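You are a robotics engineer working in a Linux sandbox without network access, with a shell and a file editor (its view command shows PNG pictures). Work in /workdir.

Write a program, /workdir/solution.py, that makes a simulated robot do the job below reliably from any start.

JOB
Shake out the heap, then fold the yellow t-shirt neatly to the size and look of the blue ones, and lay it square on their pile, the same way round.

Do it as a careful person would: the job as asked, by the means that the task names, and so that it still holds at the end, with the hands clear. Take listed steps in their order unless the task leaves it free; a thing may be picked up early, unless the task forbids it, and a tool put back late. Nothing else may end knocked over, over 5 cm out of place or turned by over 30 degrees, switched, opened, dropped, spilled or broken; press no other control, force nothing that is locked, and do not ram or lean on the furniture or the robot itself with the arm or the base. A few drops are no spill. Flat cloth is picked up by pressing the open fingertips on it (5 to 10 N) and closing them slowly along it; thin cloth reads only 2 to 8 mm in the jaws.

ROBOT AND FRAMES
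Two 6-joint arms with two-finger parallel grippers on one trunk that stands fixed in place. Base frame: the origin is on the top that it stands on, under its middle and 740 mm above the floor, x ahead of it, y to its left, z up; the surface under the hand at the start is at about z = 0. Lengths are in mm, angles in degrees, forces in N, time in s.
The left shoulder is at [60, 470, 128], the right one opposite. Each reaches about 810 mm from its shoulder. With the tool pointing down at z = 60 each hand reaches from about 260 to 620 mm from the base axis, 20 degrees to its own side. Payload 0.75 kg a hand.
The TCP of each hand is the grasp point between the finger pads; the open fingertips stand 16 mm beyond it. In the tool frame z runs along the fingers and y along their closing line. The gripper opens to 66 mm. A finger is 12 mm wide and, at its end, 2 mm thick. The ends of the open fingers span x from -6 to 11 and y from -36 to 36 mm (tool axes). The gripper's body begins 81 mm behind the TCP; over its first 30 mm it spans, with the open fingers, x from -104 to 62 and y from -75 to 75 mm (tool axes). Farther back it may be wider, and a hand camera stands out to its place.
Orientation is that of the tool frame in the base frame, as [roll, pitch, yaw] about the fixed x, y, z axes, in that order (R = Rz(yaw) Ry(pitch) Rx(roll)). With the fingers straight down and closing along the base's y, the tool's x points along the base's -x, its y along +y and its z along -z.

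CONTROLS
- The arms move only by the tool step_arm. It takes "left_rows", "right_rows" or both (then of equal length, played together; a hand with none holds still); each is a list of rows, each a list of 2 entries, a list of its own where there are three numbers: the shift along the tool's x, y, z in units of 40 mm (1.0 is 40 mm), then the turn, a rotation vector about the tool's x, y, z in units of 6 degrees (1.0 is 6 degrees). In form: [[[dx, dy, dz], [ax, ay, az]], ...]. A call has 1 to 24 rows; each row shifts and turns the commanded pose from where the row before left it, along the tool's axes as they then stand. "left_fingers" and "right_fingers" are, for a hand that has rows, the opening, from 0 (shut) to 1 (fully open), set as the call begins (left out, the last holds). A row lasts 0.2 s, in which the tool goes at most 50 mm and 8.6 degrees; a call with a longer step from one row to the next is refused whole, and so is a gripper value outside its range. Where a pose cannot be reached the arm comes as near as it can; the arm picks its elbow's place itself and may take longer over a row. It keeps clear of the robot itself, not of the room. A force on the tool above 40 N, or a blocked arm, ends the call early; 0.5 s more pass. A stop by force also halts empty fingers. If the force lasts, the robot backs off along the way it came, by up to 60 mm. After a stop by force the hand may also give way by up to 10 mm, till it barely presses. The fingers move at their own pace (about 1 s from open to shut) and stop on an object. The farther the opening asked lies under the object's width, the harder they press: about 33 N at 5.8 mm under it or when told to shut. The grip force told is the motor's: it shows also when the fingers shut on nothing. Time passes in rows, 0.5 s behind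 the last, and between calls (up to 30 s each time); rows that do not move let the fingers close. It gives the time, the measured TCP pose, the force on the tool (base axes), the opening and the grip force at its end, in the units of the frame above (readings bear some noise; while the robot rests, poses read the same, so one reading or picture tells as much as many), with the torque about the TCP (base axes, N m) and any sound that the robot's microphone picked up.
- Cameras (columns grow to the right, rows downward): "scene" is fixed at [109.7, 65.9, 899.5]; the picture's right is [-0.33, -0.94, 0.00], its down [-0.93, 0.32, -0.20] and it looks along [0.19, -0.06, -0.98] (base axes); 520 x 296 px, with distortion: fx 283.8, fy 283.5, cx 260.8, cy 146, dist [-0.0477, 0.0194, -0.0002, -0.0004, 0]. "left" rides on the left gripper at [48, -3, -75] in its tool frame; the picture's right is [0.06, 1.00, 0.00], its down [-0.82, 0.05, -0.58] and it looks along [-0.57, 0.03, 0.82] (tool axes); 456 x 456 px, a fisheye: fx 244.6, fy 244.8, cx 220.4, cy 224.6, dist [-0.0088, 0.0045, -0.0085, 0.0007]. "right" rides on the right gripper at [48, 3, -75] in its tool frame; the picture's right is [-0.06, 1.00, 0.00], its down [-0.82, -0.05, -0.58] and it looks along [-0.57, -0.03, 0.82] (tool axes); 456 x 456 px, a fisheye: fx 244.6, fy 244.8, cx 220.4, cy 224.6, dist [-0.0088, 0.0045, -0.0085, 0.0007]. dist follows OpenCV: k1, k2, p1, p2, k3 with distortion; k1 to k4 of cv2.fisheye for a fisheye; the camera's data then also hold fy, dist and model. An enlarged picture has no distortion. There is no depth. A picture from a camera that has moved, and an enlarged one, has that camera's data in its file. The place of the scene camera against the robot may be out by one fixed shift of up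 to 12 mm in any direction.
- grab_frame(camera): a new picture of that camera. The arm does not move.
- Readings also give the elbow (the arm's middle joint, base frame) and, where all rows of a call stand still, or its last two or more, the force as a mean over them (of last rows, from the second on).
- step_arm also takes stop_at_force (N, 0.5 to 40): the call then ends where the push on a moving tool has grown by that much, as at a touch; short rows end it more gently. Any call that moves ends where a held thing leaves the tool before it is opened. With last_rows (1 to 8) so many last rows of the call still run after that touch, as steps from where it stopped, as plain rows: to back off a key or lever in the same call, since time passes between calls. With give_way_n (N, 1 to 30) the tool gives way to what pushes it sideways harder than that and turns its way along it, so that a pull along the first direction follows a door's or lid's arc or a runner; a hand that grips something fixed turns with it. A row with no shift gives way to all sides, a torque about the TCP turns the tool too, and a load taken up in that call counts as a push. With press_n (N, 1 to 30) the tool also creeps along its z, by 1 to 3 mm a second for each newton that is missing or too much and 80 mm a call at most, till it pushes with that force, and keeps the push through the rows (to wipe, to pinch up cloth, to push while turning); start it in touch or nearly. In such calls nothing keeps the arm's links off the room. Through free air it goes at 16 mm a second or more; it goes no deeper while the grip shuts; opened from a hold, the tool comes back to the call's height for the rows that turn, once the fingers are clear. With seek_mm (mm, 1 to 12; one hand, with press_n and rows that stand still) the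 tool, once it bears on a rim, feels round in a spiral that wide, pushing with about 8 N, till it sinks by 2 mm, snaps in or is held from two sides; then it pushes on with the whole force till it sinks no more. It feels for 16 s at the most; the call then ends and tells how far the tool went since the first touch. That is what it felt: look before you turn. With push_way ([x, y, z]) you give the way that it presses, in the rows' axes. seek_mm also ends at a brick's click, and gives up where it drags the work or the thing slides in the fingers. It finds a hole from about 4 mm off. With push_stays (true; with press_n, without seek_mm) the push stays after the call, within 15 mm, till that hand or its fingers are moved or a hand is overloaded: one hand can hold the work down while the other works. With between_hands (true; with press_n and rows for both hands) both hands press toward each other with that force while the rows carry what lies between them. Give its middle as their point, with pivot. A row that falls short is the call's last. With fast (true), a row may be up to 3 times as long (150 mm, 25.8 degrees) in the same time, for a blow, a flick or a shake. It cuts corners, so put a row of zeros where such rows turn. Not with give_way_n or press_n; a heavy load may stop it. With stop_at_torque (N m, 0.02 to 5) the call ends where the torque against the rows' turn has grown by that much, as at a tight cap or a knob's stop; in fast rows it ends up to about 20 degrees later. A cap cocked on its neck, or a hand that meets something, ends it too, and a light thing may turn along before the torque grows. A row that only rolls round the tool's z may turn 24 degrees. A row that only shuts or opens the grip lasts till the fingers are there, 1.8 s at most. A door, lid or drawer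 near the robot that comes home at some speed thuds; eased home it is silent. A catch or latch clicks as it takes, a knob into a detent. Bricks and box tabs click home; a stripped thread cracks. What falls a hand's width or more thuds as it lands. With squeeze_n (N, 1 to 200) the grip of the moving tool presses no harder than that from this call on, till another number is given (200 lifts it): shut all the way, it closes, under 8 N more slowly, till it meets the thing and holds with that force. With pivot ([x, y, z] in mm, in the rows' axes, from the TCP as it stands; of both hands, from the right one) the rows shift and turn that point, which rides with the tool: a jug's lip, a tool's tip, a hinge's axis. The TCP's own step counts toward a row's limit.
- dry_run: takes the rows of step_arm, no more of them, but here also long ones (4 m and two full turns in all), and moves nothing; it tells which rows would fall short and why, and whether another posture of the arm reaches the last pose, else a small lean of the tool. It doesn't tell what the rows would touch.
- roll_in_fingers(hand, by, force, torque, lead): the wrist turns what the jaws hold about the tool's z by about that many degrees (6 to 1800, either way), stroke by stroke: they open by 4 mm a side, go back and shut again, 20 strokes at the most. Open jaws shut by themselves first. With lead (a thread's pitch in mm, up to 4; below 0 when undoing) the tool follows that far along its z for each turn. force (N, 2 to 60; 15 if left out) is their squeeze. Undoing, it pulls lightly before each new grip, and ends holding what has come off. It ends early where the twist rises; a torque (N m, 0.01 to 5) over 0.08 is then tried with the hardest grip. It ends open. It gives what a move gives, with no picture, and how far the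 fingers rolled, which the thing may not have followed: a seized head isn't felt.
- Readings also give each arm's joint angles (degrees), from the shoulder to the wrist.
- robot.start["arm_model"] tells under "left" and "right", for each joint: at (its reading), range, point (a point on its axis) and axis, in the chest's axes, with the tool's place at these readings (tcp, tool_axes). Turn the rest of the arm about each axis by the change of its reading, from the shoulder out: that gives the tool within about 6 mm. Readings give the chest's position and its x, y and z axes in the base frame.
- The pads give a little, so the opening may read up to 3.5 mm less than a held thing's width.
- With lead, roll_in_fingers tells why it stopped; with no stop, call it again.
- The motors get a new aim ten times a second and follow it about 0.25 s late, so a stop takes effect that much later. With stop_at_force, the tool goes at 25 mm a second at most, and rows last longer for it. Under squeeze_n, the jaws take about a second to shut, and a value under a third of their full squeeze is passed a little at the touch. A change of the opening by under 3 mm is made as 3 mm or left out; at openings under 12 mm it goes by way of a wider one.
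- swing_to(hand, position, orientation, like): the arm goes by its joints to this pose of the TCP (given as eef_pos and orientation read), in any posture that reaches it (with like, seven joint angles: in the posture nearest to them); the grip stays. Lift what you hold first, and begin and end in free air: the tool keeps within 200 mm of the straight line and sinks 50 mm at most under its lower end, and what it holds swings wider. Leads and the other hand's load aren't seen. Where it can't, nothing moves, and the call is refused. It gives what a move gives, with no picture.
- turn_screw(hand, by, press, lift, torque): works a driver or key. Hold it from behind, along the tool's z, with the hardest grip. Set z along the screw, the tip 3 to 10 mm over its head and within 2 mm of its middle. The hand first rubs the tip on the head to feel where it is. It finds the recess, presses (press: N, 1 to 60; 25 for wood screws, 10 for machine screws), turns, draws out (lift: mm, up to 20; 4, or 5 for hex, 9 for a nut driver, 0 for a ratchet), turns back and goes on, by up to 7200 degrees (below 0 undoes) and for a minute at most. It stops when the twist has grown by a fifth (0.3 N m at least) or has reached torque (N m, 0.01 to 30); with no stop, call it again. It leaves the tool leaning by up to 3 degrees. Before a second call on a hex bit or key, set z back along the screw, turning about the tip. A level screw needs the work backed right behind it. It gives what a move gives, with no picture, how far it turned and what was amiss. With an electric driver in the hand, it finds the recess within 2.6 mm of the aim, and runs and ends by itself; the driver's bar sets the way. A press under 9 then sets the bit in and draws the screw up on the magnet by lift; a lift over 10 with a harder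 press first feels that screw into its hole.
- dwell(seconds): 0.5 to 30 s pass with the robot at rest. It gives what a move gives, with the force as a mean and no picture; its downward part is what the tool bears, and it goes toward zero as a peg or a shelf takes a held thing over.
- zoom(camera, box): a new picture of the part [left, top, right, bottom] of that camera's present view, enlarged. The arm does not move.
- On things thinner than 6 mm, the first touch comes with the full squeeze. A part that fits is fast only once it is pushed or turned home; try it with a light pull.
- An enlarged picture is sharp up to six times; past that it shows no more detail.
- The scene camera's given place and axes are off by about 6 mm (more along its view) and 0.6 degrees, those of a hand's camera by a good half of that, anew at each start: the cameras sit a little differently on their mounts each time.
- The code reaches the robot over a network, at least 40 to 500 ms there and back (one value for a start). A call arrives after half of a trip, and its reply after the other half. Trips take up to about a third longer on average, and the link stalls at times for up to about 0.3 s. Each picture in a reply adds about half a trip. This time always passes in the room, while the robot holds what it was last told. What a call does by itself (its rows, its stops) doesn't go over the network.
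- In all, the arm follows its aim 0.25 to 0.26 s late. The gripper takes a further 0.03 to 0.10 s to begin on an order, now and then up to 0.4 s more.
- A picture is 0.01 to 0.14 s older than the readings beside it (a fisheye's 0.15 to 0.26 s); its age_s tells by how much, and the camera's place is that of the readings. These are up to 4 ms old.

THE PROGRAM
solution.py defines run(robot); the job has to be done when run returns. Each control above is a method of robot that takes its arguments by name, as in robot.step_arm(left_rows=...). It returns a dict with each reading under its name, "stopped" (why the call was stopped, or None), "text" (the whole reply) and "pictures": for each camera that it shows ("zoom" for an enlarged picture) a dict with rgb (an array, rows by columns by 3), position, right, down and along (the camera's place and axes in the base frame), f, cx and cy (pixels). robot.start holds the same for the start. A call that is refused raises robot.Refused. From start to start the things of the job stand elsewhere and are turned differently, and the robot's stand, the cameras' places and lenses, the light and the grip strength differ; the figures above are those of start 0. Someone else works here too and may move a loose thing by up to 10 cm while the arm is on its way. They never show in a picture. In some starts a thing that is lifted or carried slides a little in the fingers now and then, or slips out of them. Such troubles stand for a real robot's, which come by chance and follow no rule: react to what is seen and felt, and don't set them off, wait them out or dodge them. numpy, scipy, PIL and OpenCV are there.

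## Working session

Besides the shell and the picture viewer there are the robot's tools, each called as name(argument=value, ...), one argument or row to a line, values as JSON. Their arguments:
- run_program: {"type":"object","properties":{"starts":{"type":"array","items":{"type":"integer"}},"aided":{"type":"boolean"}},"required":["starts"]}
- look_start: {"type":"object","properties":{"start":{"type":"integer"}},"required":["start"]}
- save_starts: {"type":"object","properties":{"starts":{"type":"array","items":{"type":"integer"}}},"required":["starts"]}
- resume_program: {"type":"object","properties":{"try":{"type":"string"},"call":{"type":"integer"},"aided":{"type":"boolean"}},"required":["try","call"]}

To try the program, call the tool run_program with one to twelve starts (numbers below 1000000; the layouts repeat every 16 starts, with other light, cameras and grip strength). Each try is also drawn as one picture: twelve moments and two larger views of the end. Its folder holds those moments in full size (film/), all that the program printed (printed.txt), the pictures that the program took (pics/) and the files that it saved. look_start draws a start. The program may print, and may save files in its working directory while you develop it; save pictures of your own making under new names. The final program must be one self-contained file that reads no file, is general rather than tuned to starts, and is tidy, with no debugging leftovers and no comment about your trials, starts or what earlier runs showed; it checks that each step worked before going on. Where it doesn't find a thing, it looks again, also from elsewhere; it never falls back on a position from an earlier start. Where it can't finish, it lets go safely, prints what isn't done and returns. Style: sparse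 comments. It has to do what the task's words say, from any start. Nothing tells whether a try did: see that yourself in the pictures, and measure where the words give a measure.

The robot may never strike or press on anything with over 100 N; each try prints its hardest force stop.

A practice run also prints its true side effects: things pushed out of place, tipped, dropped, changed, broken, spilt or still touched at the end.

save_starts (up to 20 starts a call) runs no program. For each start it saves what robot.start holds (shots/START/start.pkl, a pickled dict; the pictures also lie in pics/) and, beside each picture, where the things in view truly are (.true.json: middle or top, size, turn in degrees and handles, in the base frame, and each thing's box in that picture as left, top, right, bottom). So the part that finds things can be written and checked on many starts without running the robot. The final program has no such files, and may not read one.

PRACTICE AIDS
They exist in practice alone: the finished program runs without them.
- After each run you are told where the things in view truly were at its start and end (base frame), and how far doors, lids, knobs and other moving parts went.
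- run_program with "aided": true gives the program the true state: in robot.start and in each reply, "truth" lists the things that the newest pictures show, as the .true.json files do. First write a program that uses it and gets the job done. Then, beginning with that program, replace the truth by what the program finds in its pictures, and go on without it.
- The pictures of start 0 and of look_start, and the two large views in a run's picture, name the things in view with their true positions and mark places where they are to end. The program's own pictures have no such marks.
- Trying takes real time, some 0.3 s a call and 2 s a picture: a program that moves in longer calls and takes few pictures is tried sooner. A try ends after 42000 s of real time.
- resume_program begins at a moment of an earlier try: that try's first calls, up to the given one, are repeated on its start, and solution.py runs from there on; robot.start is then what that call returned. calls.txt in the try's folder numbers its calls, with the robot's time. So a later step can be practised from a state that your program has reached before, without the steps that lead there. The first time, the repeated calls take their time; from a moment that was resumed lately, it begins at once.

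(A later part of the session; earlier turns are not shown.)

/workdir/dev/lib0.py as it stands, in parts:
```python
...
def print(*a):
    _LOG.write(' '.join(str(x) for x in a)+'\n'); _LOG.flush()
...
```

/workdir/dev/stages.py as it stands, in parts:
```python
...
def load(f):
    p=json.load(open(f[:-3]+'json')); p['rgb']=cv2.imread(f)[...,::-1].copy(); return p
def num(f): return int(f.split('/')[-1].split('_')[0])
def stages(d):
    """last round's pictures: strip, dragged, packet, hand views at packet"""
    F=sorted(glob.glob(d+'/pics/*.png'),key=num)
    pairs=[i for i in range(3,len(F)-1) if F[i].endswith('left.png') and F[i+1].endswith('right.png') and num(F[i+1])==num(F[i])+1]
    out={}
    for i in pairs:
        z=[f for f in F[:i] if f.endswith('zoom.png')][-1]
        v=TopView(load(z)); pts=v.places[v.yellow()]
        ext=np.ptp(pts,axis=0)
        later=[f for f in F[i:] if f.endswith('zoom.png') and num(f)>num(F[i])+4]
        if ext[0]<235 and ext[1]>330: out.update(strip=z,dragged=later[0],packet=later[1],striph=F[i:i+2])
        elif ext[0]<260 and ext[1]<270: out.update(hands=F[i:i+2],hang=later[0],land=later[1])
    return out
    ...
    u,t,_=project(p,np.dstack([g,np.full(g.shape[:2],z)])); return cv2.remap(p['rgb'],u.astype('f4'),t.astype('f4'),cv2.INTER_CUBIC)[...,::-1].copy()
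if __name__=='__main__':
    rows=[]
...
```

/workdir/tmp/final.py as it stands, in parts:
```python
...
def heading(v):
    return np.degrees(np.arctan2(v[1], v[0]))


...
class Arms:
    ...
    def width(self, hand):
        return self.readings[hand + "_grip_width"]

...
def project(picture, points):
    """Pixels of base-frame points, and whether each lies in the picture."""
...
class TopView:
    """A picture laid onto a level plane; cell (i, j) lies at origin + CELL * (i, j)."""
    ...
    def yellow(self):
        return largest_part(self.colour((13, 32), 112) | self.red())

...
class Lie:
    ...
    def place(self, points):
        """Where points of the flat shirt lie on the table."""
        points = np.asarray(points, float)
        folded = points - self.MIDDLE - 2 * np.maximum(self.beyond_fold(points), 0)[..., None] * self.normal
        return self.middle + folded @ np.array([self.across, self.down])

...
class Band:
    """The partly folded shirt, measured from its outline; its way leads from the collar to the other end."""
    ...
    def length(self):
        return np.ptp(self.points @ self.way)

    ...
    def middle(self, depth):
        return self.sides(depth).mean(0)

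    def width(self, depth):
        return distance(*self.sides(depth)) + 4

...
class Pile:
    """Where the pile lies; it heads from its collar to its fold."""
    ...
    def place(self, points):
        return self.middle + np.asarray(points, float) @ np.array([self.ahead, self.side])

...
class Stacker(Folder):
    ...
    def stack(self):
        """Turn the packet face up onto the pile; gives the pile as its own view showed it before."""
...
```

View /workdir/tmp/n.png

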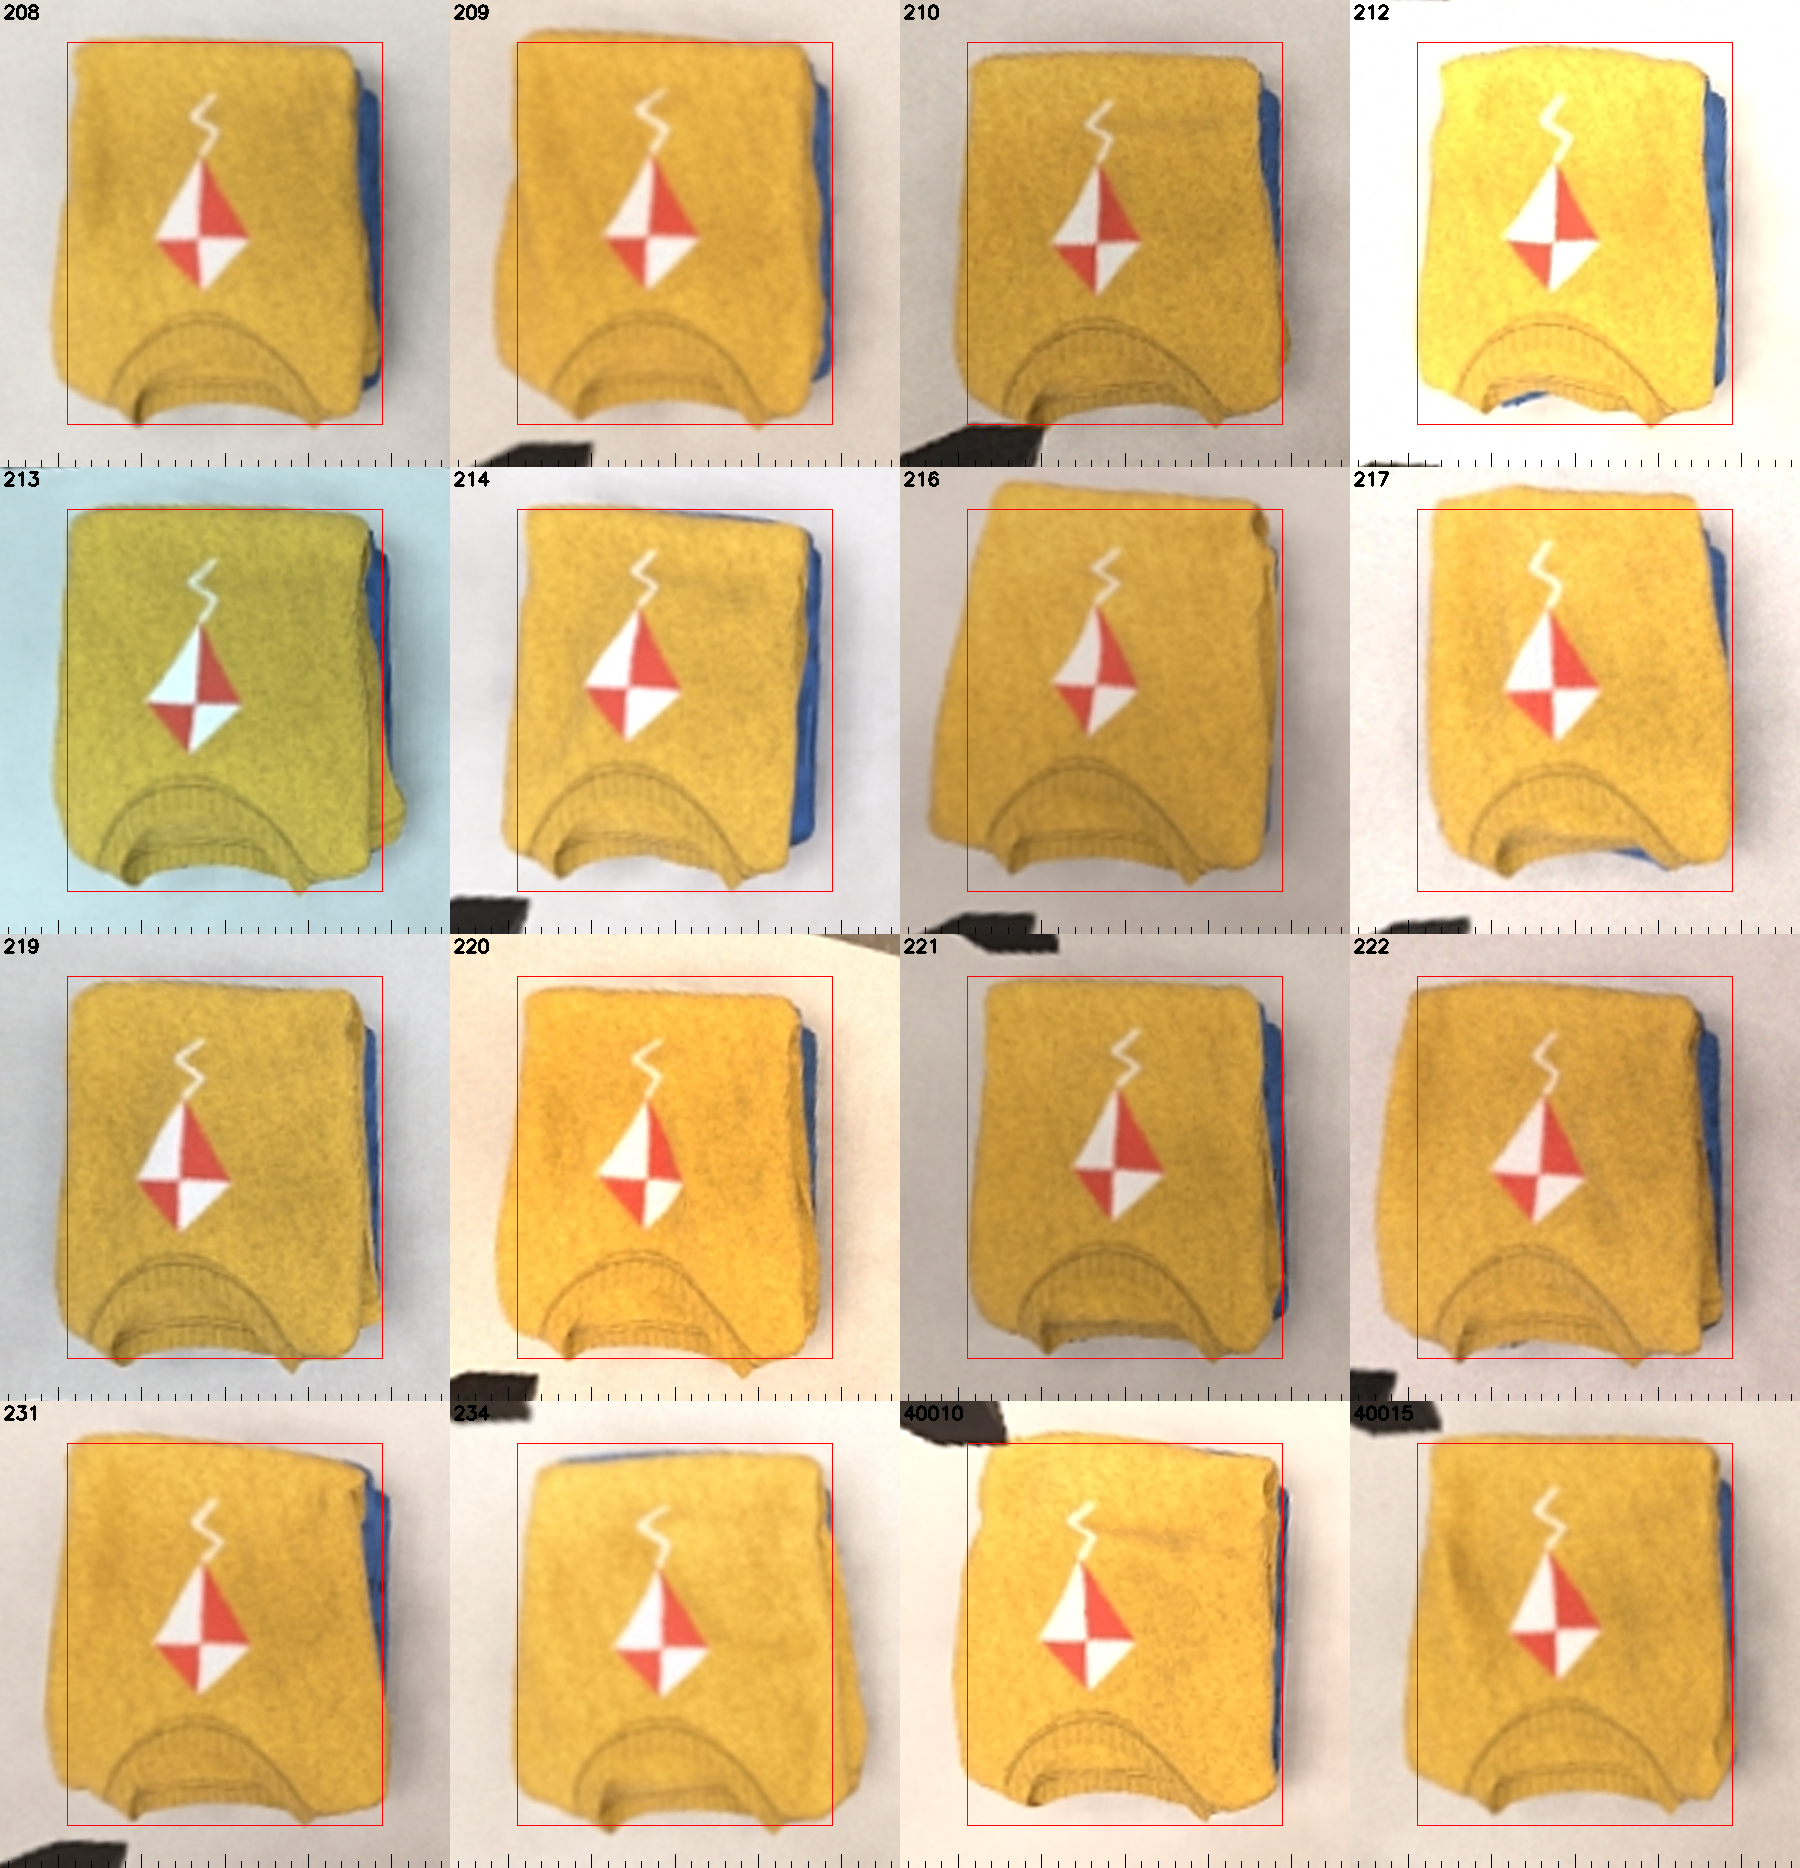

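```bash
cd /workdir && python3 - <<'EOF'
s=open('dev/stages.py').read()
s=s.replace("        ext=np.ptp(pts,axis=0)\n","        ext=np.ptp(pts,axis=0) if len(pts) else np.zeros(2)\n        if i==pairs[-1]: ext=np.zeros(2)\n")
s=s.replace("F[i].endswith('left.png') and F[i+1].endswith('right.png') and num(F[i+1])==num(F[i])+1]","F[i].endswith('left.png') and F[i+1].endswith('right.png') and num(F[i+1])==num(F[i])+1]; print(d,len(F),[num(F[i]) for i in pairs],num(F[-1]))")
open('dev/stages.py','w').write(s)
EOF
python3 dev/stages.py 058_start40003 053_start213 058_start227 058_start223 058_start40007
```

```text
/workdir/runs/058_start40003 38 [41, 61, 80, 96, 126] 159
/workdir/runs/053_start213 43 [43, 62, 81, 95, 111, 141] 174
/workdir/runs/058_start227 39 [41, 79, 95] 157Traceback (most recent call last):
  File "/workdir/dev/stages.py", line 27, in <module>
    s=stages(d); r=[top(s['strip'],(130,450,-150,400)),top(s['dragged'],(130,450,-200,260)),top(s['packet'],(130,450,-90,250),10.)]
                        ~^^^^^^^^^
KeyError: 'strip'
```

```bash
cd /workdir && ls runs/058_start227/pics | grep png | sort -n | tr '\n' ' '; sed -i 's/ and num(F\[i+1\])==num(F\[i\])+1\]; print.*/]/' dev/stages.py && python3 dev/stages.py 058_start40003 053_start213 058_start227 058_start223 058_start40007 && echo ok
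```

```text
000_left.png 000_right.png 000_scene.png 001_scene.png 003_zoom.png 004_zoom.png 007_left.png 019_zoom.png 022_right.png 039_zoom.png 041_left.png 042_right.png 058_zoom.png 061_left.png 062_zoom.png 063_right.png 076_zoom.png 079_left.png 080_right.png 092_zoom.png 095_left.png 096_right.png 101_zoom.png 107_zoom.png 108_zoom.png 111_zoom.png 117_zoom.png 119_right.png 121_zoom.png 123_left.png 125_right.png 133_zoom.png 135_zoom.png 142_right.png 145_right.png 147_zoom.png 148_zoom.png 151_zoom.png 157_zoom.png ok
```

View /workdir/tmp/n.png

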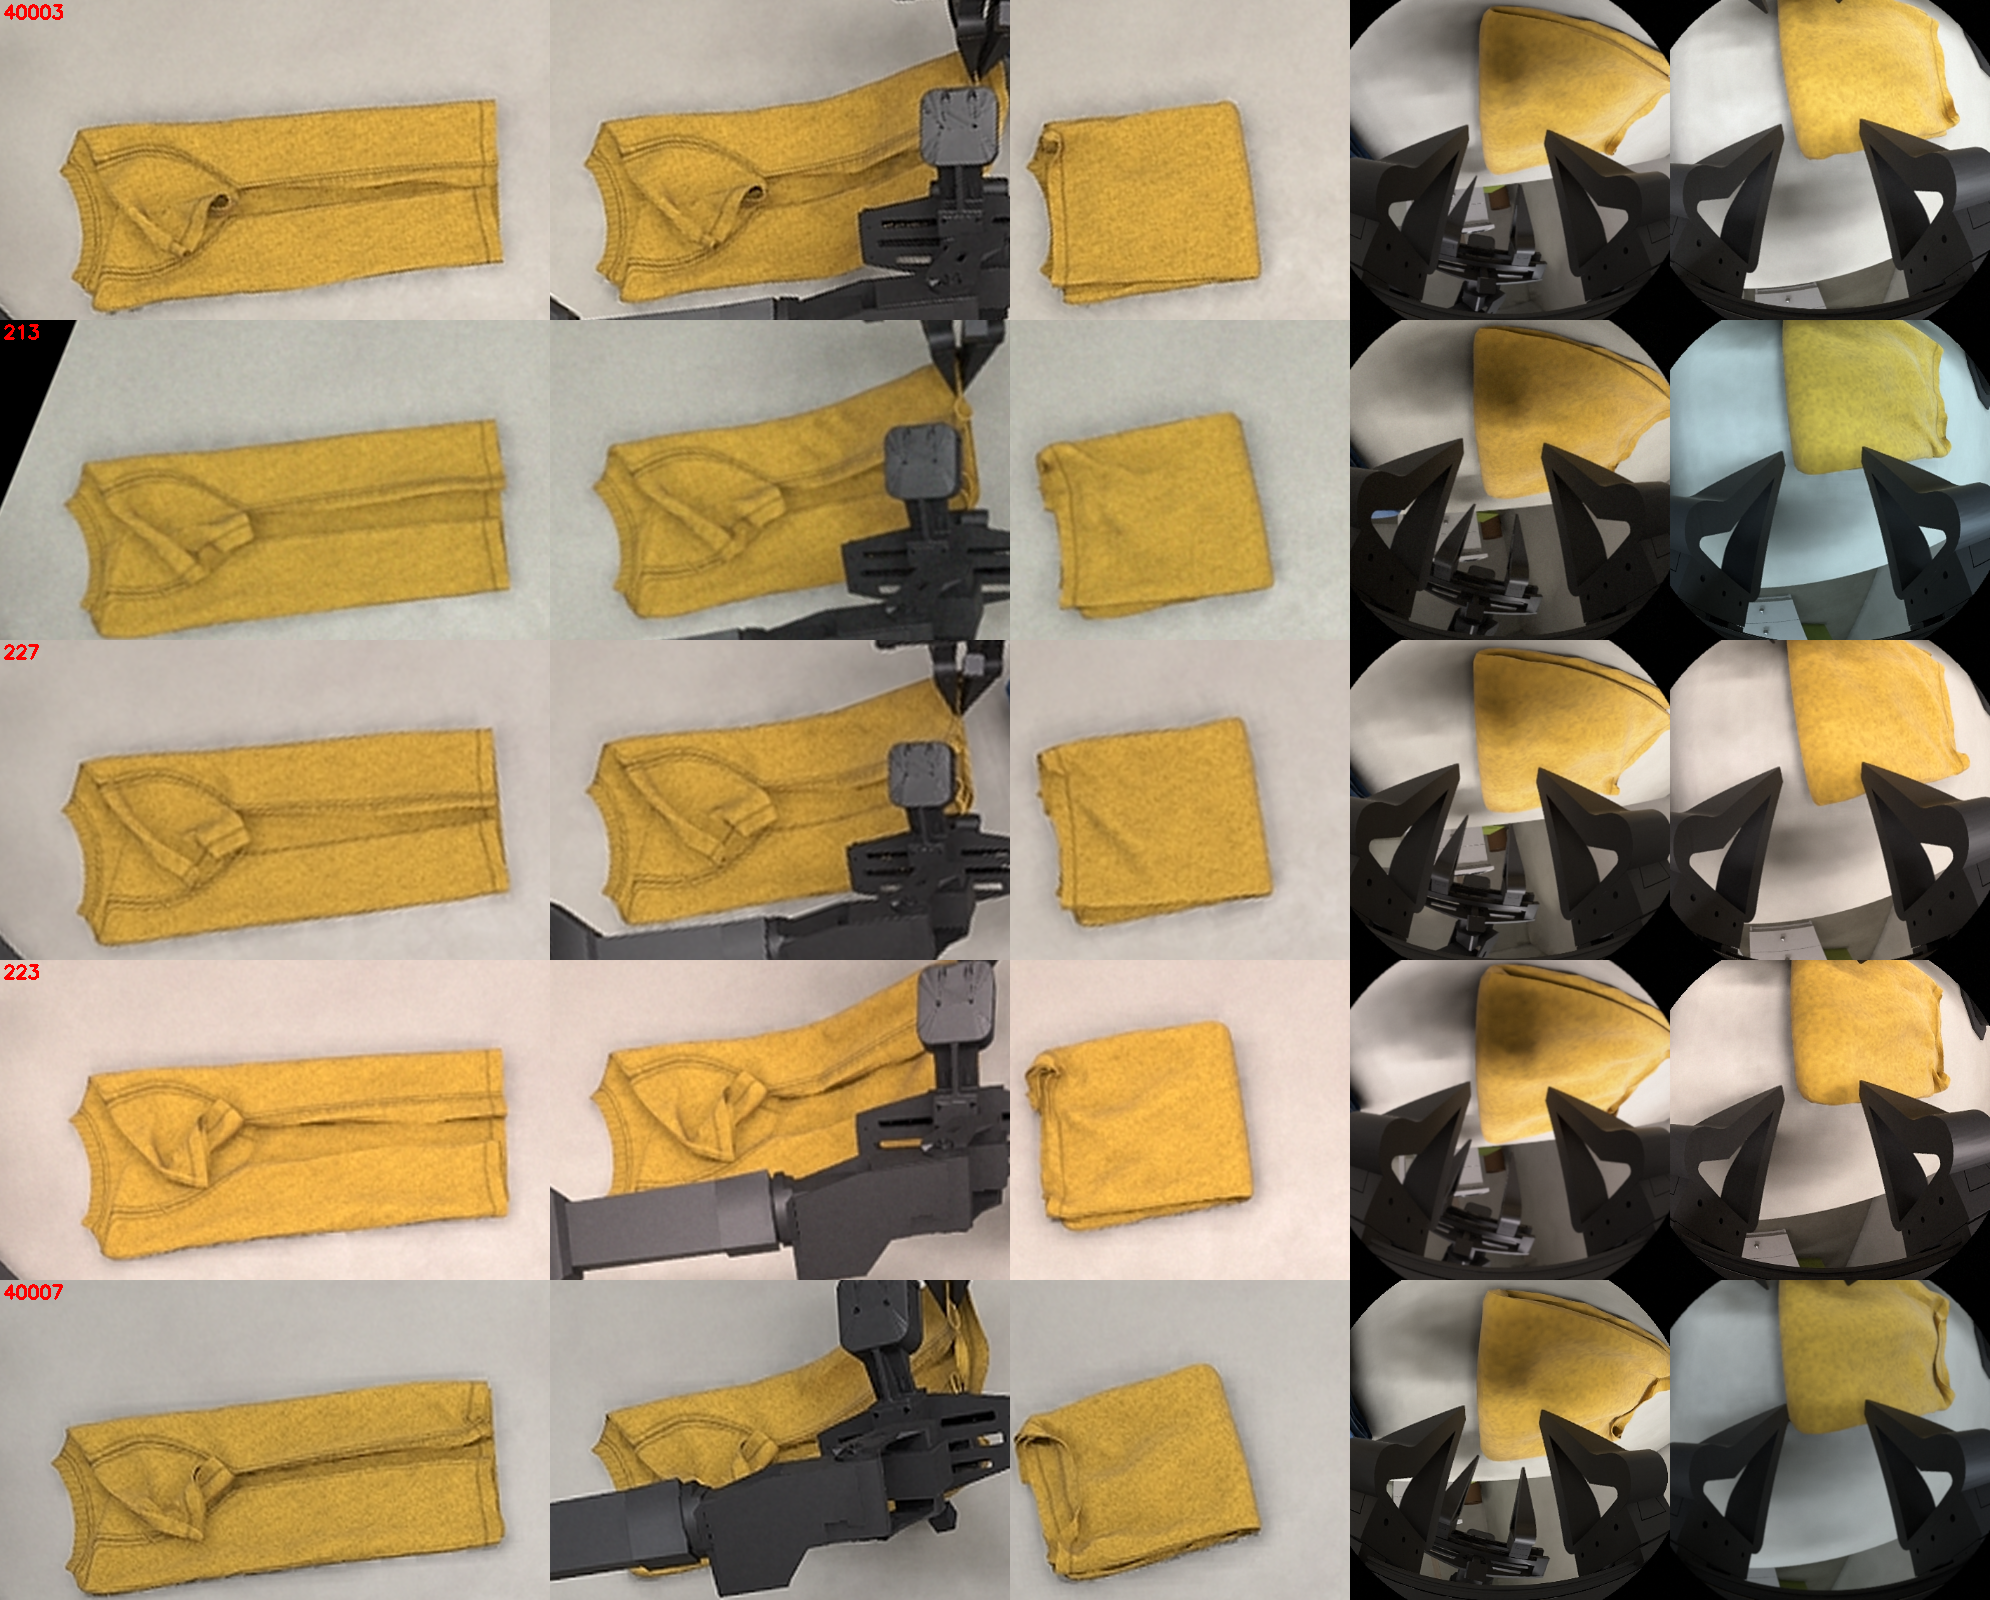

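```bash
cd /workdir; ls -d src_v* final_v* notes* *.md *.txt 2>/dev/null | tr '\n' ' '; echo; for d in runs/0*; do f=$d/solution.py; [ -f $f ] && echo "$(basename $d | cut -c1-3) $(grep -A1 -E 'def (carry|stack)\(' $f | grep '"""' | tr -d '\n' | cut -c1-230)"; done | uniq | awk '{k=$0; sub(/^[0-9]+ /,"",k); if(k!=p) print; p=k}'
```

```text
final_v11.py final_v12.py final_v8.py src_v1 src_v10 src_v11 src_v12 src_v2 src_v3 src_v4 src_v5 src_v6 src_v7 src_v8 src_v9 
028         """Lift the packet by the corners of its fold, turn it face up and lay it on the pile."""
030         """Turn the packet face up onto the pile; gives the pile's pose."""        """Lift the packet by the corners of its fold, facing one way at first, and draw it onto the pile."""
031         """Lay the packet on the pile; gives the pile's pose."""        """Lift the packet by its collar end, set its fold on the pile's far end and lay it back over the pile."""
033         """Turn the packet face up onto the pile."""        """Lift the packet by the corners of its fold, set its collar on the pile and lay it forward."""
037         """Turn the packet face up onto the pile; gives the pile as its own view showed it before."""        """Lift the packet by the corners of its fold, set its collar on the pile and lay it forward."""
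038         """Turn the packet face up onto the pile; gives the pile as its own view showed it before."""        """Lift the packet by its fold, set its collar on the pile and lay it forward, anew where it lands askew."""
051         """Turn the packet face up onto the pile; gives the pile as its own view showed it before."""        """Lift the packet by its fold, set its collar on the pile and lay it forward, anew where it lands amiss."""
053         """Turn the packet face up onto the pile; gives the pile as the right hand saw it before."""        """Lift the packet by its fold, set its collar on the pile and lay it forward, anew where it lands amiss."""
```

```bash
cd /workdir && cat > tmp/pk.py <<'EOF'
import sys; sys.argv=sys.argv[:1]
src=open('/workdir/dev/stages.py').read().split("if __name__")[0]; exec(src)
ims=[]
for d in sorted(glob.glob('/workdir/runs/05[38]_*'),key=lambda d:int(d.split('start')[-1])):
    s=stages(d); p=load(s['packet']); v=TopView(p,height=10.); b=Band(v.places[v.yellow()],np.array([0,-1.])); c=b.middle(110)
    P=Pile(*c,heading(b.way)); S=0.8
    g=np.stack(np.meshgrid(np.arange(130,-130,-S),np.arange(-110,110,S),indexing='ij'),-1); G=P.place(g*(1,1))
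    u,t,_=project(p,np.dstack([G,np.full(G.shape[:2],10.)])); im=cv2.remap(p['rgb'],u.astype('f4'),t.astype('f4'),cv2.INTER_CUBIC)[...,::-1].copy()
    cv2.putText(im,d.split('start')[-1],(3,18),0,0.6,(0,0,255),2); ims.append(im)
    print(d.split('start')[-1],round(b.length()),[round(b.width(k)) for k in (50,110,180)])
ims.append(ims[0]*0)
cv2.imwrite('/workdir/tmp/n.png',np.vstack([np.hstack(ims[i:i+7]) for i in range(0,21,7)]))
EOF
python3 tmp/pk.py; cat dev/xc.py; cat dev/final.py; cat dev/x22.py
```

```text
208 219 [185, 181, 183]
209 216 [173, 178, 177]
210 212 [179, 179, 180]
def snap(H,hands,tag):
    for h in hands:
        p=H.robot.grab_frame(camera=h)['pictures'][h]; _N[0]+=1; cv2.imwrite(f'v{_N[0]:02d}_grip_{tag}.png',p['rgb'][100:400,70:370,::-1])
MOCK='mock' in os.getcwd()
def begin(robot,offsets):
    H=Job(Spy(robot))
    for h,o in zip(HANDS,offsets): H.arms.offset[h]=np.array(o,float)
    return H
import glob,re,ast,sys
s=''.join(open(f).read() for f in sorted(glob.glob('/workdir/src/[a-h]_*.py')))
out=[]
for l in s.split('\n'):
    if re.match(r'\s*(log|snap)\(',l): continue
    l=re.sub(r'; (log\(.*|self\.robot\.tell\(\))$','',l)
    out.append(l)
s=re.sub(r'\n{4,}','\n\n\n','\n'.join(out))
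ast.parse(s)
assert not re.search(r'\blog\(|snap\(|\.tell\(|\.blues\(|truth|open\(',s)
long=[l for l in s.split('\n') if len(l)>122]
print(len(s.split('\n')),'lines;',len(long),'long'); [print(len(l),l) for l in long]
open(sys.argv[1] if len(sys.argv)>1 else '/workdir/solution.py','w').write(s)
class T(Job):
    def touch_down(self,hands):
        Job.touch_down(self,hands); snap(self,hands,'down')
    def close(self,sweeps,opening,push):
        Job.close(self,sweeps,opening,push); snap(self,sweeps,'shut')
    def check_pile(self,pile):
        Job.check_pile(self,pile); snap(self,HANDS,'hang')
def run(robot):
    H=T(Spy(robot))
    for h,o in zip(HANDS,((-30.8,14,3.6),(-20.6,17.1,2.1))): H.arms.offset[h]=np.array(o,float)
    H.pile=Pile(248,-179,2); H.arms.yaw={"left":-30.,"right":30.}
    H.carry(H.packet(),H.pile); print(H.inspect(H.pile))Traceback (most recent call last):
  File "/workdir/tmp/pk.py", line 5, in <module>
    s=stages(d); p=load(s['packet']); v=TopView(p,height=10.); b=Band(v.places[v.yellow()],np.array([0,-1.])); c=b.middle(110)
                        ~^^^^^^^^^^
KeyError: 'packet'
```

```bash
cd /workdir && ls -d runs/03[123]_*; f=$(ls -d runs/031_* | head -1); awk '/def stack\(/,/^# -----/' $f/solution.py | head -60; for d in runs/03[12]_*; do echo == $d; ls $d | tr '\n' ' '; echo; cat $d/printed.txt | head -5; grep -E 'truth' $d/log.txt | tail -2 | cut -c1-330; done
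```

```text
runs/031_start0
runs/032_start12
runs/032_start13
runs/032_start14
runs/032_start15
runs/032_start16
runs/032_start17
runs/032_start18
runs/032_start19
runs/032_start20
runs/032_start21
runs/032_start22
runs/032_start24
runs/033_start0
runs/033_start1
runs/033_start2
runs/033_start3
runs/033_start4
runs/033_start5
runs/033_start6
runs/033_start7
    def stack(self):
        """Lay the packet on the pile; gives the pile's pose."""
        packet = self.packet()
        corners = packet.sides(40) - 40 * packet.way
        pile = self.shift_pile(lambda p: reach_fault(p, corners))
        self.carry(self.packet(), pile)
        return pile

    def carry(self, packet, pile):
        """Lift the packet by its collar end, set its fold on the pile's far end and lay it back over the pile."""
        arms, inward, length = self.arms, packet.way, packet.length()
        first, across = heading(inward), along(heading(inward) + 90)
        last, middle = first + wrap(pile.angle - first), packet.middle(length / 2)

        def leans(angle):
            return {h: along(angle - 90 * sign) * SPLAY + along(angle) * TILT for h, sign in SIDES.items()}

        half = packet.width(60) / 2 - 19
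        edges = {h: self.edge_along(packet.middle(70) + across * sign * half, -inward) for h, sign in SIDES.items()}
        self.pinch({h: scoop(h, edges[h], inward, first - 90, leans(first)[h], 0.73) for h in HANDS}, 0.73, height=10)
        snap(self, HANDS, "collar")
        held = {h: (arms.tip(h)[:2] - middle) @ np.array([inward, across]).T for h in HANDS}
        hang = length / 2 - np.mean([place[0] for place in held.values()]) + 8

        def both(stations):
            return {h: [(*place + held[h] @ np.array([along(angle), along(angle + 90)]), z)
                        for place, angle, z in stations] for h in HANDS}

        high = PILE_HEIGHT + hang + 36
        start, above = middle + 45 * inward, pile.place((hang + 8, 0))
        arms.move(both([(middle + k * inward, first, z) for k, z in ((5, 60), (25, 0.7 * hang), (45, high))]), pace=36)
        arms.move(both([(start + (above - start) * k, first + (last - first) * k, high) for k in np.linspace(0.2, 1, 5)]),
                  dict.fromkeys(HANDS, last - 90), leans=leans(last), pace=36, rest=3)
        self.check_hold(HANDS)
        self.check_pile(pile); self.robot.tell()
        arms.move(both([(pile.place((hang * k, 0)), last, PILE_HEIGHT + 8 + hang * z)
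                        for k, z in ((1.03, 0.97), (0.8, 0.92), (0.56, 0.78), (0.29, 0.52), (0.1, 0.22))]), pace=26)
        self.robot.tell()
        ends = both([(pile.middle, last, PILE_HEIGHT + 13)])
        arms.move({h: [ends[h][0] + np.r_[(arms.tip(h, True) - arms.tip(h))[:2], 0]] for h in HANDS}, pace=20)
        log("ends", {h: (arms.tip(h) - ends[h][0]).round() for h in HANDS}, {h: held[h].round() for h in HANDS}, round(hang))
        self.release(dict.fromkeys(HANDS, -28 * pile.ahead), 0.45)
        arms.move({h: [arms.tip(h, True) + (40, 90 * sign, 60)] for h, sign in SIDES.items()})
        arms.park()


# ---------------------------------------------------------------- the job
== runs/031_start0
calls.txt film.png log.txt printed.txt rec.pkl solution.py v01_air.png v02_strip.png v03_air.png v04_air.png v05_dragged.png v06_air.png v07_air.png v08_half.png v09_air.png v10_air.png v11_air.png v12_air.png v13_strip.png v14_air.png v15_air.png v16_dragged.png v17_air.png v18_air.png v19_half.png v20_air.png v21_air.png v22_air.png 
    truth {'own_corners': [[220, 96, 1], [228, 24, 1], [126, -32, 1], [301, 72, 1]], 'neck': [202, -67, 5], 'lies_open': 0.21, 'top_z': 111, 'corners': [[324, 88, 4], [275, 118, 4], [107, -31, 8], [180, -82, 2]]}
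    truth {'own_corners': [[220, 96, 1], [228, 24, 1], [126, -32, 1], [301, 72, 1]], 'neck': [202, -67, 5], 'lies_open': 0.21, 'top_z': 111, 'corners': [[324, 88, 4], [275, 118, 4], [107, -31, 8], [180, -82, 2]]}
== runs/032_start12
calls.txt film.png log.txt printed.txt rec.pkl solution.py v01_pile.png v02_lie.png v03_sight.png v04_rope.png v05_sight.png v06_lie.png v07_lay.png v08_sight.png v09_sight.png v10_lie.png v11_lay.png v12_sight.png v13_sight.png v14_lie.png v15_lay.png v16_sight.png v17_sight.png v18_lie.png v19_lay.png v20_sight.png v21_sight.png v22_lie.png v23_lay.png v24_sight.png v25_sight.png v26_lie.png v27_sight.png v28_rope.png v29_sight.png v30_lie.png v31_lay.png v32_sight.png v33_sight.png v34_lie.png v35_lay.png v36_sight.png v37_sight.png v38_lie.png v39_sight.png v40_rope.png v41_sight.png v42_lie.png v43_lay.png v44_sight.png v45_sight.png v46_lie.png v47_lay.png v48_sight.png v49_sight.png 
Looking again: the right hand holds no cloth
Looking again: the right hand holds no cloth
Starting over: the shirt does not lie open
    truth {'own_corners': [[97, -145, 11], [349, 26, 22], [213, 368, 9], [423, -68, 8]], 'neck': [389, 193, 2], 'lies_open': 0.66, 'top_z': 24, 'corners': [[378, 248, 2], [213, 368, 9], [87, -140, 14], [418, -78, 7]]}
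    truth {'own_corners': [[94, -222, 9], [379, -245, 13], [515, 88, 3], [217, 87, 15]], 'neck': [267, 181, 2], 'lies_open': 0.87, 'top_z': 24, 'corners': [[515, 88, 3], [133, 156, 11], [98, -232, 14], [383, -245, 2]]}
== runs/032_start13
calls.txt film.png log.txt printed.txt rec.pkl solution.py v01_pile.png v02_lie.png v03_sight.png v04_rope.png v05_sight.png v06_lie.png v07_lay.png v08_sight.png v09_sight.png v10_lie.png v11_lay.png v12_sight.png v13_sight.png v14_lie.png v15_lay.png v16_sight.png v17_sight.png v18_lie.png v19_lay.png v20_sight.png v21_sight.png v22_lie.png v23_lay.png v24_sight.png v25_sight.png v26_lie.png v27_lay.png v28_sight.png v29_sight.png v30_lie.png v31_lay.png v32_sight.png v33_sight.png v34_lie.png v35_lay.png v36_sight.png v37_sight.png v38_lie.png v39_lay.png v40_sight.png v41_sight.png v42_lie.png v43_lay.png v44_sight.png v45_sight.png v46_lie.png v47_lay.png v48_sight.png v49_sight.png 
Looking again: the right hand holds no cloth
Looking again: the right hand holds no cloth
Looking again: the right hand holds no cloth
Looking again: the right hand holds no cloth
Looking again: the right hand holds no cloth
    truth {'own_corners': [[68, -169, 17], [359, -215, 10], [480, 101, 4], [241, 130, 15]], 'neck': [283, 216, 2], 'lies_open': 0.83, 'top_z': 24, 'corners': [[494, 96, 2], [155, 210, 5], [63, -164, 10], [359, -215, 10]]}
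    truth {'own_corners': [[70, -169, 17], [360, -213, 11], [483, 103, 4], [242, 131, 15]], 'neck': [284, 218, 2], 'lies_open': 0.83, 'top_z': 23, 'corners': [[497, 98, 2], [156, 212, 5], [64, -164, 9], [360, -213, 11]]}
== runs/032_start14
calls.txt film.png log.txt printed.txt rec.pkl solution.py v01_pile.png v02_lie.png v03_sight.png v04_rope.png v05_sight.png v06_lie.png v07_sight.png v08_rope.png v09_sight.png v10_lie.png v11_sight.png v12_rope.png v13_sight.png v14_lie.png v15_lay.png v16_sight.png v17_sight.png v18_lie.png v19_lay.png v20_sight.png v21_sight.png v22_lie.png v23_lay.png v24_sight.png v25_sight.png v26_lie.png v27_lay.png v28_sight.png v29_sight.png v30_lie.png v31_sight.png v32_rope.png v33_sight.png v34_lie.png v35_lay.png v36_sight.png v37_sight.png v38_lie.png v39_lay.png v40_sight.png v41_sight.png v42_lie.png v43_lay.png v44_sight.png v45_sight.png v46_lie.png v47_lay.png v48_sight.png v49_sight.png 
Starting over: the shirt does not lie open
    truth {'own_corners': [[115, -234, 5], [401, -251, 2], [507, 79, 9], [240, 100, 11]], 'neck': [269, 185, 2], 'lies_open': 0.88, 'top_z': 24, 'corners': [[507, 79, 9], [144, 167, 9], [96, -230, 2], [407, -249, 12]]}
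    truth {'own_corners': [[356, -162, 17], [230, -198, 7], [308, 134, 13], [472, 114, 5]], 'neck': [230, 198, 2], 'lies_open': 0.69, 'top_z': 37, 'corners': [[417, -151, 18], [472, 114, 5], [148, 185, 23], [142, -208, 5]]}
== runs/032_start15
calls.txt film.png log.txt printed.txt rec.pkl solution.py v01_pile.png v02_lie.png v03_sight.png v04_rope.png v05_sight.png v06_lie.png v07_lay.png v08_sight.png v09_sight.png v10_lie.png v11_lay.png v12_sight.png v13_sight.png v14_lie.png v15_lay.png v16_sight.png v17_sight.png v18_lie.png v19_lay.png v20_sight.png v21_sight.png v22_lie.png v23_lay.png v24_sight.png v25_sight.png v26_lie.png v27_lay.png v28_sight.png v29_sight.png v30_lie.png v31_lay.png v32_sight.png v33_sight.png v34_lie.png v35_sight.png v36_rope.png v37_sight.png v38_lie.png v39_sight.png v40_rope.png v41_sight.png v42_lie.png v43_sight.png v44_rope.png v45_sight.png v46_lie.png v47_lay.png v48_sight.png v49_sight.png 
Looking again: the right hand holds no cloth
Looking again: the right hand holds no cloth
Looking again: the right hand holds no cloth
Looking again: the right hand holds no cloth
Starting over: the shirt does not lie open
    truth {'own_corners': [[266, 60, 2], [357, 249, 2], [444, 480, 19], [344, 125, 8]], 'neck': [362, 362, 1], 'lies_open': 0.32, 'top_z': 50, 'corners': [[447, 479, 8], [390, 469, 36], [180, 105, 7], [266, 56, 13]]}
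    truth {'own_corners': [[125, -173, 10], [342, 47, 12], [148, 350, 3], [346, -44, 6]], 'neck': [273, 207, 2], 'lies_open': 0.57, 'top_z': 22, 'corners': [[343, -55, 4], [255, 260, 2], [108, 328, 17], [117, -168, 8]]}
== runs/032_start16
calls.txt film.png log.txt printed.txt rec.pkl solution.py v01_pile.png v02_lie.png v03_sight.png v04_rope.png v05_sight.png v06_lie.png v07_lay.png v08_sight.png v09_sight.png v10_lie.png v11_lay.png v12_sight.png v13_sight.png v14_lie.png v15_lay.png v16_sight.png v17_sight.png v18_lie.png v19_lay.png v20_sight.png v21_sight.png v22_lie.png v23_lay.png v24_sight.png v25_sight.png v26_lie.png v27_sight.png v28_rope.png v29_sight.png v30_lie.png v31_lay.png v32_sight.png v33_sight.png v34_lie.png v35_lay.png v36_sight.png v37_sight.png v38_lie.png v39_sight.png v40_sight.png v41_lie.png v42_sight.png v43_sight.png v44_strip.png v45_sight.png v46_sight.png v47_grip_shoulder.png v48_grip_shoulder.png v49_dragged.png v50_half.png v51_pile.png v52_pile.png v53_pile.png v54_half.png v55_sight.png v56_sight.png v57_grip_collar.png v58_grip_collar.png v59_laid.png v60_pile.png v61_pile.png 
Looking again: stopped in row 2 (right hand): the force on the tool passed its limit at 45 N (the readings are from after the stop); the commanded pose is now the measured one
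Looking again: stopped in row 2 (right hand): the force on the tool passed its limit at 41 N (the readings are from after the stop); the commanded pose is now the measured one
Looking again: the right hand holds no cloth
Looking again: stopped in row 3 (right hand): the force on the tool passed its limit at 93 N (the readings are from after the stop); the commanded pose is now the measured one
Gripping again: the left hand holds no cloth
    truth {'own_corners': [[203, -237, 110], [209, -162, 87], [294, -176, 37], [364, -211, 40]], 'neck': [264, -154, 62], 'lies_open': 0.24, 'top_z': 111, 'corners': [[413, -132, 13], [218, -81, 68], [199, -271, 103], [423, -196, 31]]}
    truth {'own_corners': [[174, -242, 33], [174, -168, 29], [287, -178, 38], [361, -211, 42]], 'neck': [258, -157, 57], 'lies_open': 0.28, 'top_z': 76, 'corners': [[420, -194, 34], [408, -130, 16], [174, -94, 27], [174, -274, 38]]}
== runs/032_start17
calls.txt film.png log.txt printed.txt rec.pkl solution.py v01_pile.png v02_pile.png v03_lie.png v04_sight.png v05_rope.png v06_sight.png v07_lie.png v08_lay.png v09_sight.png v10_sight.png v11_lie.png v12_lay.png v13_sight.png v14_sight.png v15_lie.png v16_lay.png v17_sight.png v18_sight.png v19_lie.png v20_lay.png v21_sight.png v22_sight.png v23_lie.png v24_sight.png v25_sight.png v26_lie.png v27_sight.png v28_sight.png v29_lie.png v30_lay.png v31_sight.png v32_sight.png v33_lie.png v34_lay.png v35_sight.png v36_sight.png v37_lie.png v38_lay.png v39_sight.png v40_sight.png v41_lie.png v42_lay.png v43_sight.png v44_sight.png v45_lie.png v46_sight.png v47_rope.png v48_sight.png v49_lie.png v50_sight.png v51_rope.png v52_lie.png v53_sight.png v54_rope.png v55_sight.png v56_lie.png v57_sight.png v58_rope.png v59_sight.png v60_lie.png v61_lay.png v62_sight.png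 v63_sight.png v64_lie.png v65_lay.png v66_sight.png v67_sight.png v68_lie.png v69_sight.png v70_sight.png v71_strip.png v72_sight.png v73_sight.png v74_strip.png v75_sight.png v76_sight.png v77_grip_shoulder.png v78_grip_shoulder.png v79_dragged.png v80_half.png 
Gripping again: the left hand holds no cloth
Gripping again: the left hand holds no cloth
Gripping again: the right hand holds no cloth
Starting over: the shirt is not folded in half neatly
    truth {'own_corners': [[304, -27, 11], [227, -17, 8], [288, 205, 187], [214, 184, 144]], 'neck': [217, 249, 235], 'lies_open': 0.33, 'top_z': 249, 'corners': [[334, -35, 3], [316, 216, 221], [177, 251, 232], [170, -17, 19]]}
    truth {'own_corners': [[320, -29, 15], [228, -17, 7], [215, 94, 9], [287, 43, 5]], 'neck': [241, 8, 6], 'lies_open': 0.29, 'top_z': 56, 'corners': [[367, 161, 9], [168, 169, 18], [180, -25, 35], [340, -35, 13]]}
== runs/032_start18
calls.txt film.png log.txt printed.txt rec.pkl solution.py v01_pile.png v02_lie.png v03_sight.png v04_rope.png v05_sight.png v06_lie.png v07_lay.png v08_sight.png v09_sight.png v10_lie.png v11_lay.png v12_sight.png v13_sight.png v14_lie.png v15_lay.png v16_sight.png v17_sight.png v18_lie.png v19_lay.png v20_sight.png v21_sight.png v22_lie.png v23_lay.png v24_sight.png v25_sight.png v26_lie.png v27_sight.png v28_rope.png v29_sight.png v30_lie.png v31_sight.png v32_rope.png v33_sight.png v34_lie.png v35_lay.png v36_sight.png v37_sight.png v38_lie.png v39_lay.png v40_sight.png v41_sight.png v42_lie.png v43_sight.png v44_sight.png v45_strip.png 
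Looking again: stopped in row 2 (right hand): the force on the tool passed its limit at 102 N (the readings are from after the stop); the commanded pose is now the measured one
Starting over: the sides are not folded neatly
    truth {'own_corners': [[375, -203, 2], [202, -195, 20], [276, 156, 11], [462, 140, 5]], 'neck': [215, 215, 2], 'lies_open': 0.72, 'top_z': 25, 'corners': [[375, -203, 2], [462, 140, 5], [124, 207, 5], [131, -199, 4]]}
    truth {'own_corners': [[262, -195, 17], [206, -197, 20], [277, 154, 10], [242, 132, 36]], 'neck': [217, 215, 2], 'lies_open': 0.52, 'top_z': 36, 'corners': [[315, -195, 10], [318, 196, 16], [126, 208, 5], [136, -202, 4]]}
== runs/032_start19
calls.txt film.png log.txt printed.txt rec.pkl solution.py v01_pile.png v02_pile.png v03_lie.png v04_sight.png v05_rope.png v06_sight.png v07_lie.png v08_lay.png v09_sight.png v10_sight.png v11_lie.png v12_lay.png v13_sight.png v14_sight.png v15_lie.png v16_lay.png v17_sight.png v18_sight.png v19_lie.png v20_lay.png v21_sight.png v22_sight.png v23_lie.png v24_sight.png v25_rope.png v26_sight.png v27_lie.png v28_sight.png v29_rope.png v30_lie.png v31_sight.png v32_rope.png v33_sight.png v34_lie.png v35_sight.png v36_rope.png v37_sight.png v38_lie.png v39_sight.png v40_rope.png v41_sight.png v42_lie.png v43_lay.png v44_sight.png v45_sight.png v46_lie.png v47_lay.png v48_sight.png v49_sight.png 
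Starting over: the shirt does not lie open
    truth {'own_corners': [[104, -132, 10], [324, 68, 17], [191, 391, 9], [434, -26, 4]], 'neck': [380, 231, 2], 'lies_open': 0.69, 'top_z': 26, 'corners': [[363, 284, 2], [176, 393, 17], [104, -132, 10], [428, -37, 4]]}
    truth {'own_corners': [[101, -196, 12], [405, -214, 2], [521, 122, -1], [223, 133, 12]], 'neck': [273, 216, 2], 'lies_open': 0.9, 'top_z': 21, 'corners': [[521, 122, -1], [136, 184, 17], [101, -196, 12], [406, -213, 12]]}
== runs/032_start20
calls.txt film.png log.txt printed.txt rec.pkl solution.py v01_pile.png v02_lie.png v03_sight.png v04_rope.png v05_sight.png v06_lie.png v07_lay.png v08_sight.png v09_sight.png v10_lie.png v11_lay.png v12_sight.png v13_sight.png v14_lie.png v15_lay.png v16_sight.png v17_sight.png v18_lie.png v19_lay.png v20_sight.png v21_sight.png v22_lie.png v23_sight.png v24_rope.png v25_sight.png v26_lie.png v27_lay.png v28_sight.png v29_sight.png v30_lie.png v31_lay.png v32_sight.png v33_sight.png v34_lie.png v35_lay.png v36_sight.png v37_sight.png v38_lie.png v39_lay.png v40_sight.png v41_sight.png v42_lie.png v43_lay.png v44_sight.png v45_sight.png v46_lie.png v47_lay.png v48_sight.png v49_sight.png 
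Starting over: the shirt does not lie open
    truth {'own_corners': [[101, -207, 17], [387, -233, 4], [502, 93, 7], [209, 137, 8]], 'neck': [264, 203, 2], 'lies_open': 0.89, 'top_z': 28, 'corners': [[502, 93, 7], [115, 176, 9], [96, -204, 28], [391, -233, 13]]}
    truth {'own_corners': [[349, -196, 2], [204, -190, 8], [282, 157, 12], [447, 142, 1]], 'neck': [207, 223, 2], 'lies_open': 0.71, 'top_z': 23, 'corners': [[361, -198, 2], [447, 142, 1], [125, 214, 20], [128, -191, 6]]}
== runs/032_start21
calls.txt film.png log.txt printed.txt rec.pkl solution.py v01_pile.png v02_lie.png v03_sight.png v04_rope.png v05_sight.png v06_lie.png v07_lay.png v08_sight.png v09_sight.png v10_lie.png v11_lay.png v12_sight.png v13_sight.png v14_lie.png v15_lay.png v16_sight.png v17_sight.png v18_lie.png v19_lay.png v20_sight.png v21_sight.png v22_lie.png v23_lay.png v24_sight.png v25_sight.png v26_lie.png v27_lay.png v28_sight.png v29_sight.png v30_lie.png v31_lay.png v32_sight.png v33_sight.png v34_lie.png v35_lay.png v36_sight.png v37_sight.png v38_lie.png v39_lay.png v40_sight.png v41_sight.png v42_lie.png v43_lay.png v44_sight.png v45_sight.png v46_lie.png v47_sight.png v48_rope.png v49_sight.png 
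Looking again: the right hand holds no cloth
Looking again: the right hand holds no cloth
Looking again: the right hand holds no cloth
Looking again: the right hand holds no cloth
Looking again: the right hand holds no cloth
    truth {'own_corners': [[404, -164, 2], [227, -200, 5], [293, 146, 9], [422, 88, 3]], 'neck': [210, 210, 7], 'lies_open': 0.69, 'top_z': 31, 'corners': [[459, -123, 2], [388, 153, 8], [136, 192, 4], [167, -212, 11]]}
    truth {'own_corners': [[436, 464, 31], [430, 326, 5], [206, 125, 9], [350, 189, 17]], 'neck': [216, 157, 2], 'lies_open': 0.38, 'top_z': 60, 'corners': [[436, 464, 31], [396, 496, 12], [188, 148, 5], [281, 96, 5]]}
== runs/032_start22
calls.txt film.png log.txt printed.txt rec.pkl solution.py v01_pile.png v02_lie.png v03_sight.png v04_rope.png v05_sight.png v06_lie.png v07_sight.png v08_rope.png v09_sight.png v10_lie.png v11_lay.png v12_sight.png v13_sight.png v14_lie.png v15_lay.png v16_sight.png v17_sight.png v18_lie.png v19_lay.png v20_sight.png v21_sight.png v22_lie.png v23_lay.png v24_sight.png v25_sight.png v26_lie.png v27_lay.png v28_sight.png v29_sight.png v30_lie.png v31_lay.png v32_sight.png v33_sight.png v34_lie.png v35_lay.png v36_sight.png v37_sight.png v38_lie.png v39_lay.png v40_sight.png v41_sight.png v42_lie.png v43_lay.png v44_sight.png v45_sight.png v46_lie.png v47_lay.png v48_sight.png v49_sight.png 
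Looking again: the right hand holds no cloth
Looking again: stopped in row 3 (right hand): the held thing left the tool; the commanded pose is now the measured one
Starting over: the shirt does not lie open
    truth {'own_corners': [[339, -166, 2], [282, -137, 4], [306, 203, 10], [475, 126, 7]], 'neck': [246, 235, 2], 'lies_open': 0.7, 'top_z': 28, 'corners': [[447, -93, 2], [475, 126, 7], [155, 227, 11], [152, -167, 4]]}
    truth {'own_corners': [[113, -208, 10], [313, -195, 2], [500, 86, 6], [224, 115, 11]], 'neck': [266, 209, 2], 'lies_open': 0.83, 'top_z': 36, 'corners': [[500, 86, 6], [134, 184, 15], [113, -208, 10], [369, -213, 2]]}
== runs/032_start24
calls.txt film.png log.txt printed.txt rec.pkl solution.py v01_pile.png v02_pile.png v03_lie.png v04_sight.png v05_rope.png v06_sight.png v07_lie.png v08_lay.png v09_sight.png v10_sight.png v11_lie.png v12_lay.png v13_sight.png v14_sight.png v15_lie.png v16_lay.png v17_sight.png v18_sight.png v19_lie.png v20_sight.png v21_rope.png v22_sight.png v23_lie.png v24_lay.png v25_sight.png v26_sight.png v27_lie.png v28_lay.png v29_sight.png v30_sight.png v31_lie.png v32_sight.png v33_sight.png v34_strip.png v35_sight.png v36_sight.png v37_strip.png v38_sight.png v39_sight.png v40_strip.png v41_sight.png v42_sight.png v43_grip_shoulder.png v44_grip_shoulder.png v45_dragged.png v46_half.png 
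Gripping again: the right hand holds no cloth
Gripping again: the right hand holds no cloth
Starting over: the shirt is not folded in half neatly
    truth {'own_corners': [[309, -9, 16], [282, -3, 8], [311, 222, 198], [277, 174, 152]], 'neck': [255, 230, 238], 'lies_open': 0.31, 'top_z': 256, 'corners': [[374, -29, 8], [350, 216, 230], [183, 231, 205], [216, -5, 10]]}
    truth {'own_corners': [[317, -14, 9], [289, -10, 6], [268, 59, 10], [342, 33, 9]], 'neck': [295, -11, 21], 'lies_open': 0.28, 'top_z': 49, 'corners': [[422, 148, 17], [229, 180, 17], [219, -14, 5], [384, -33, 4]]}
```

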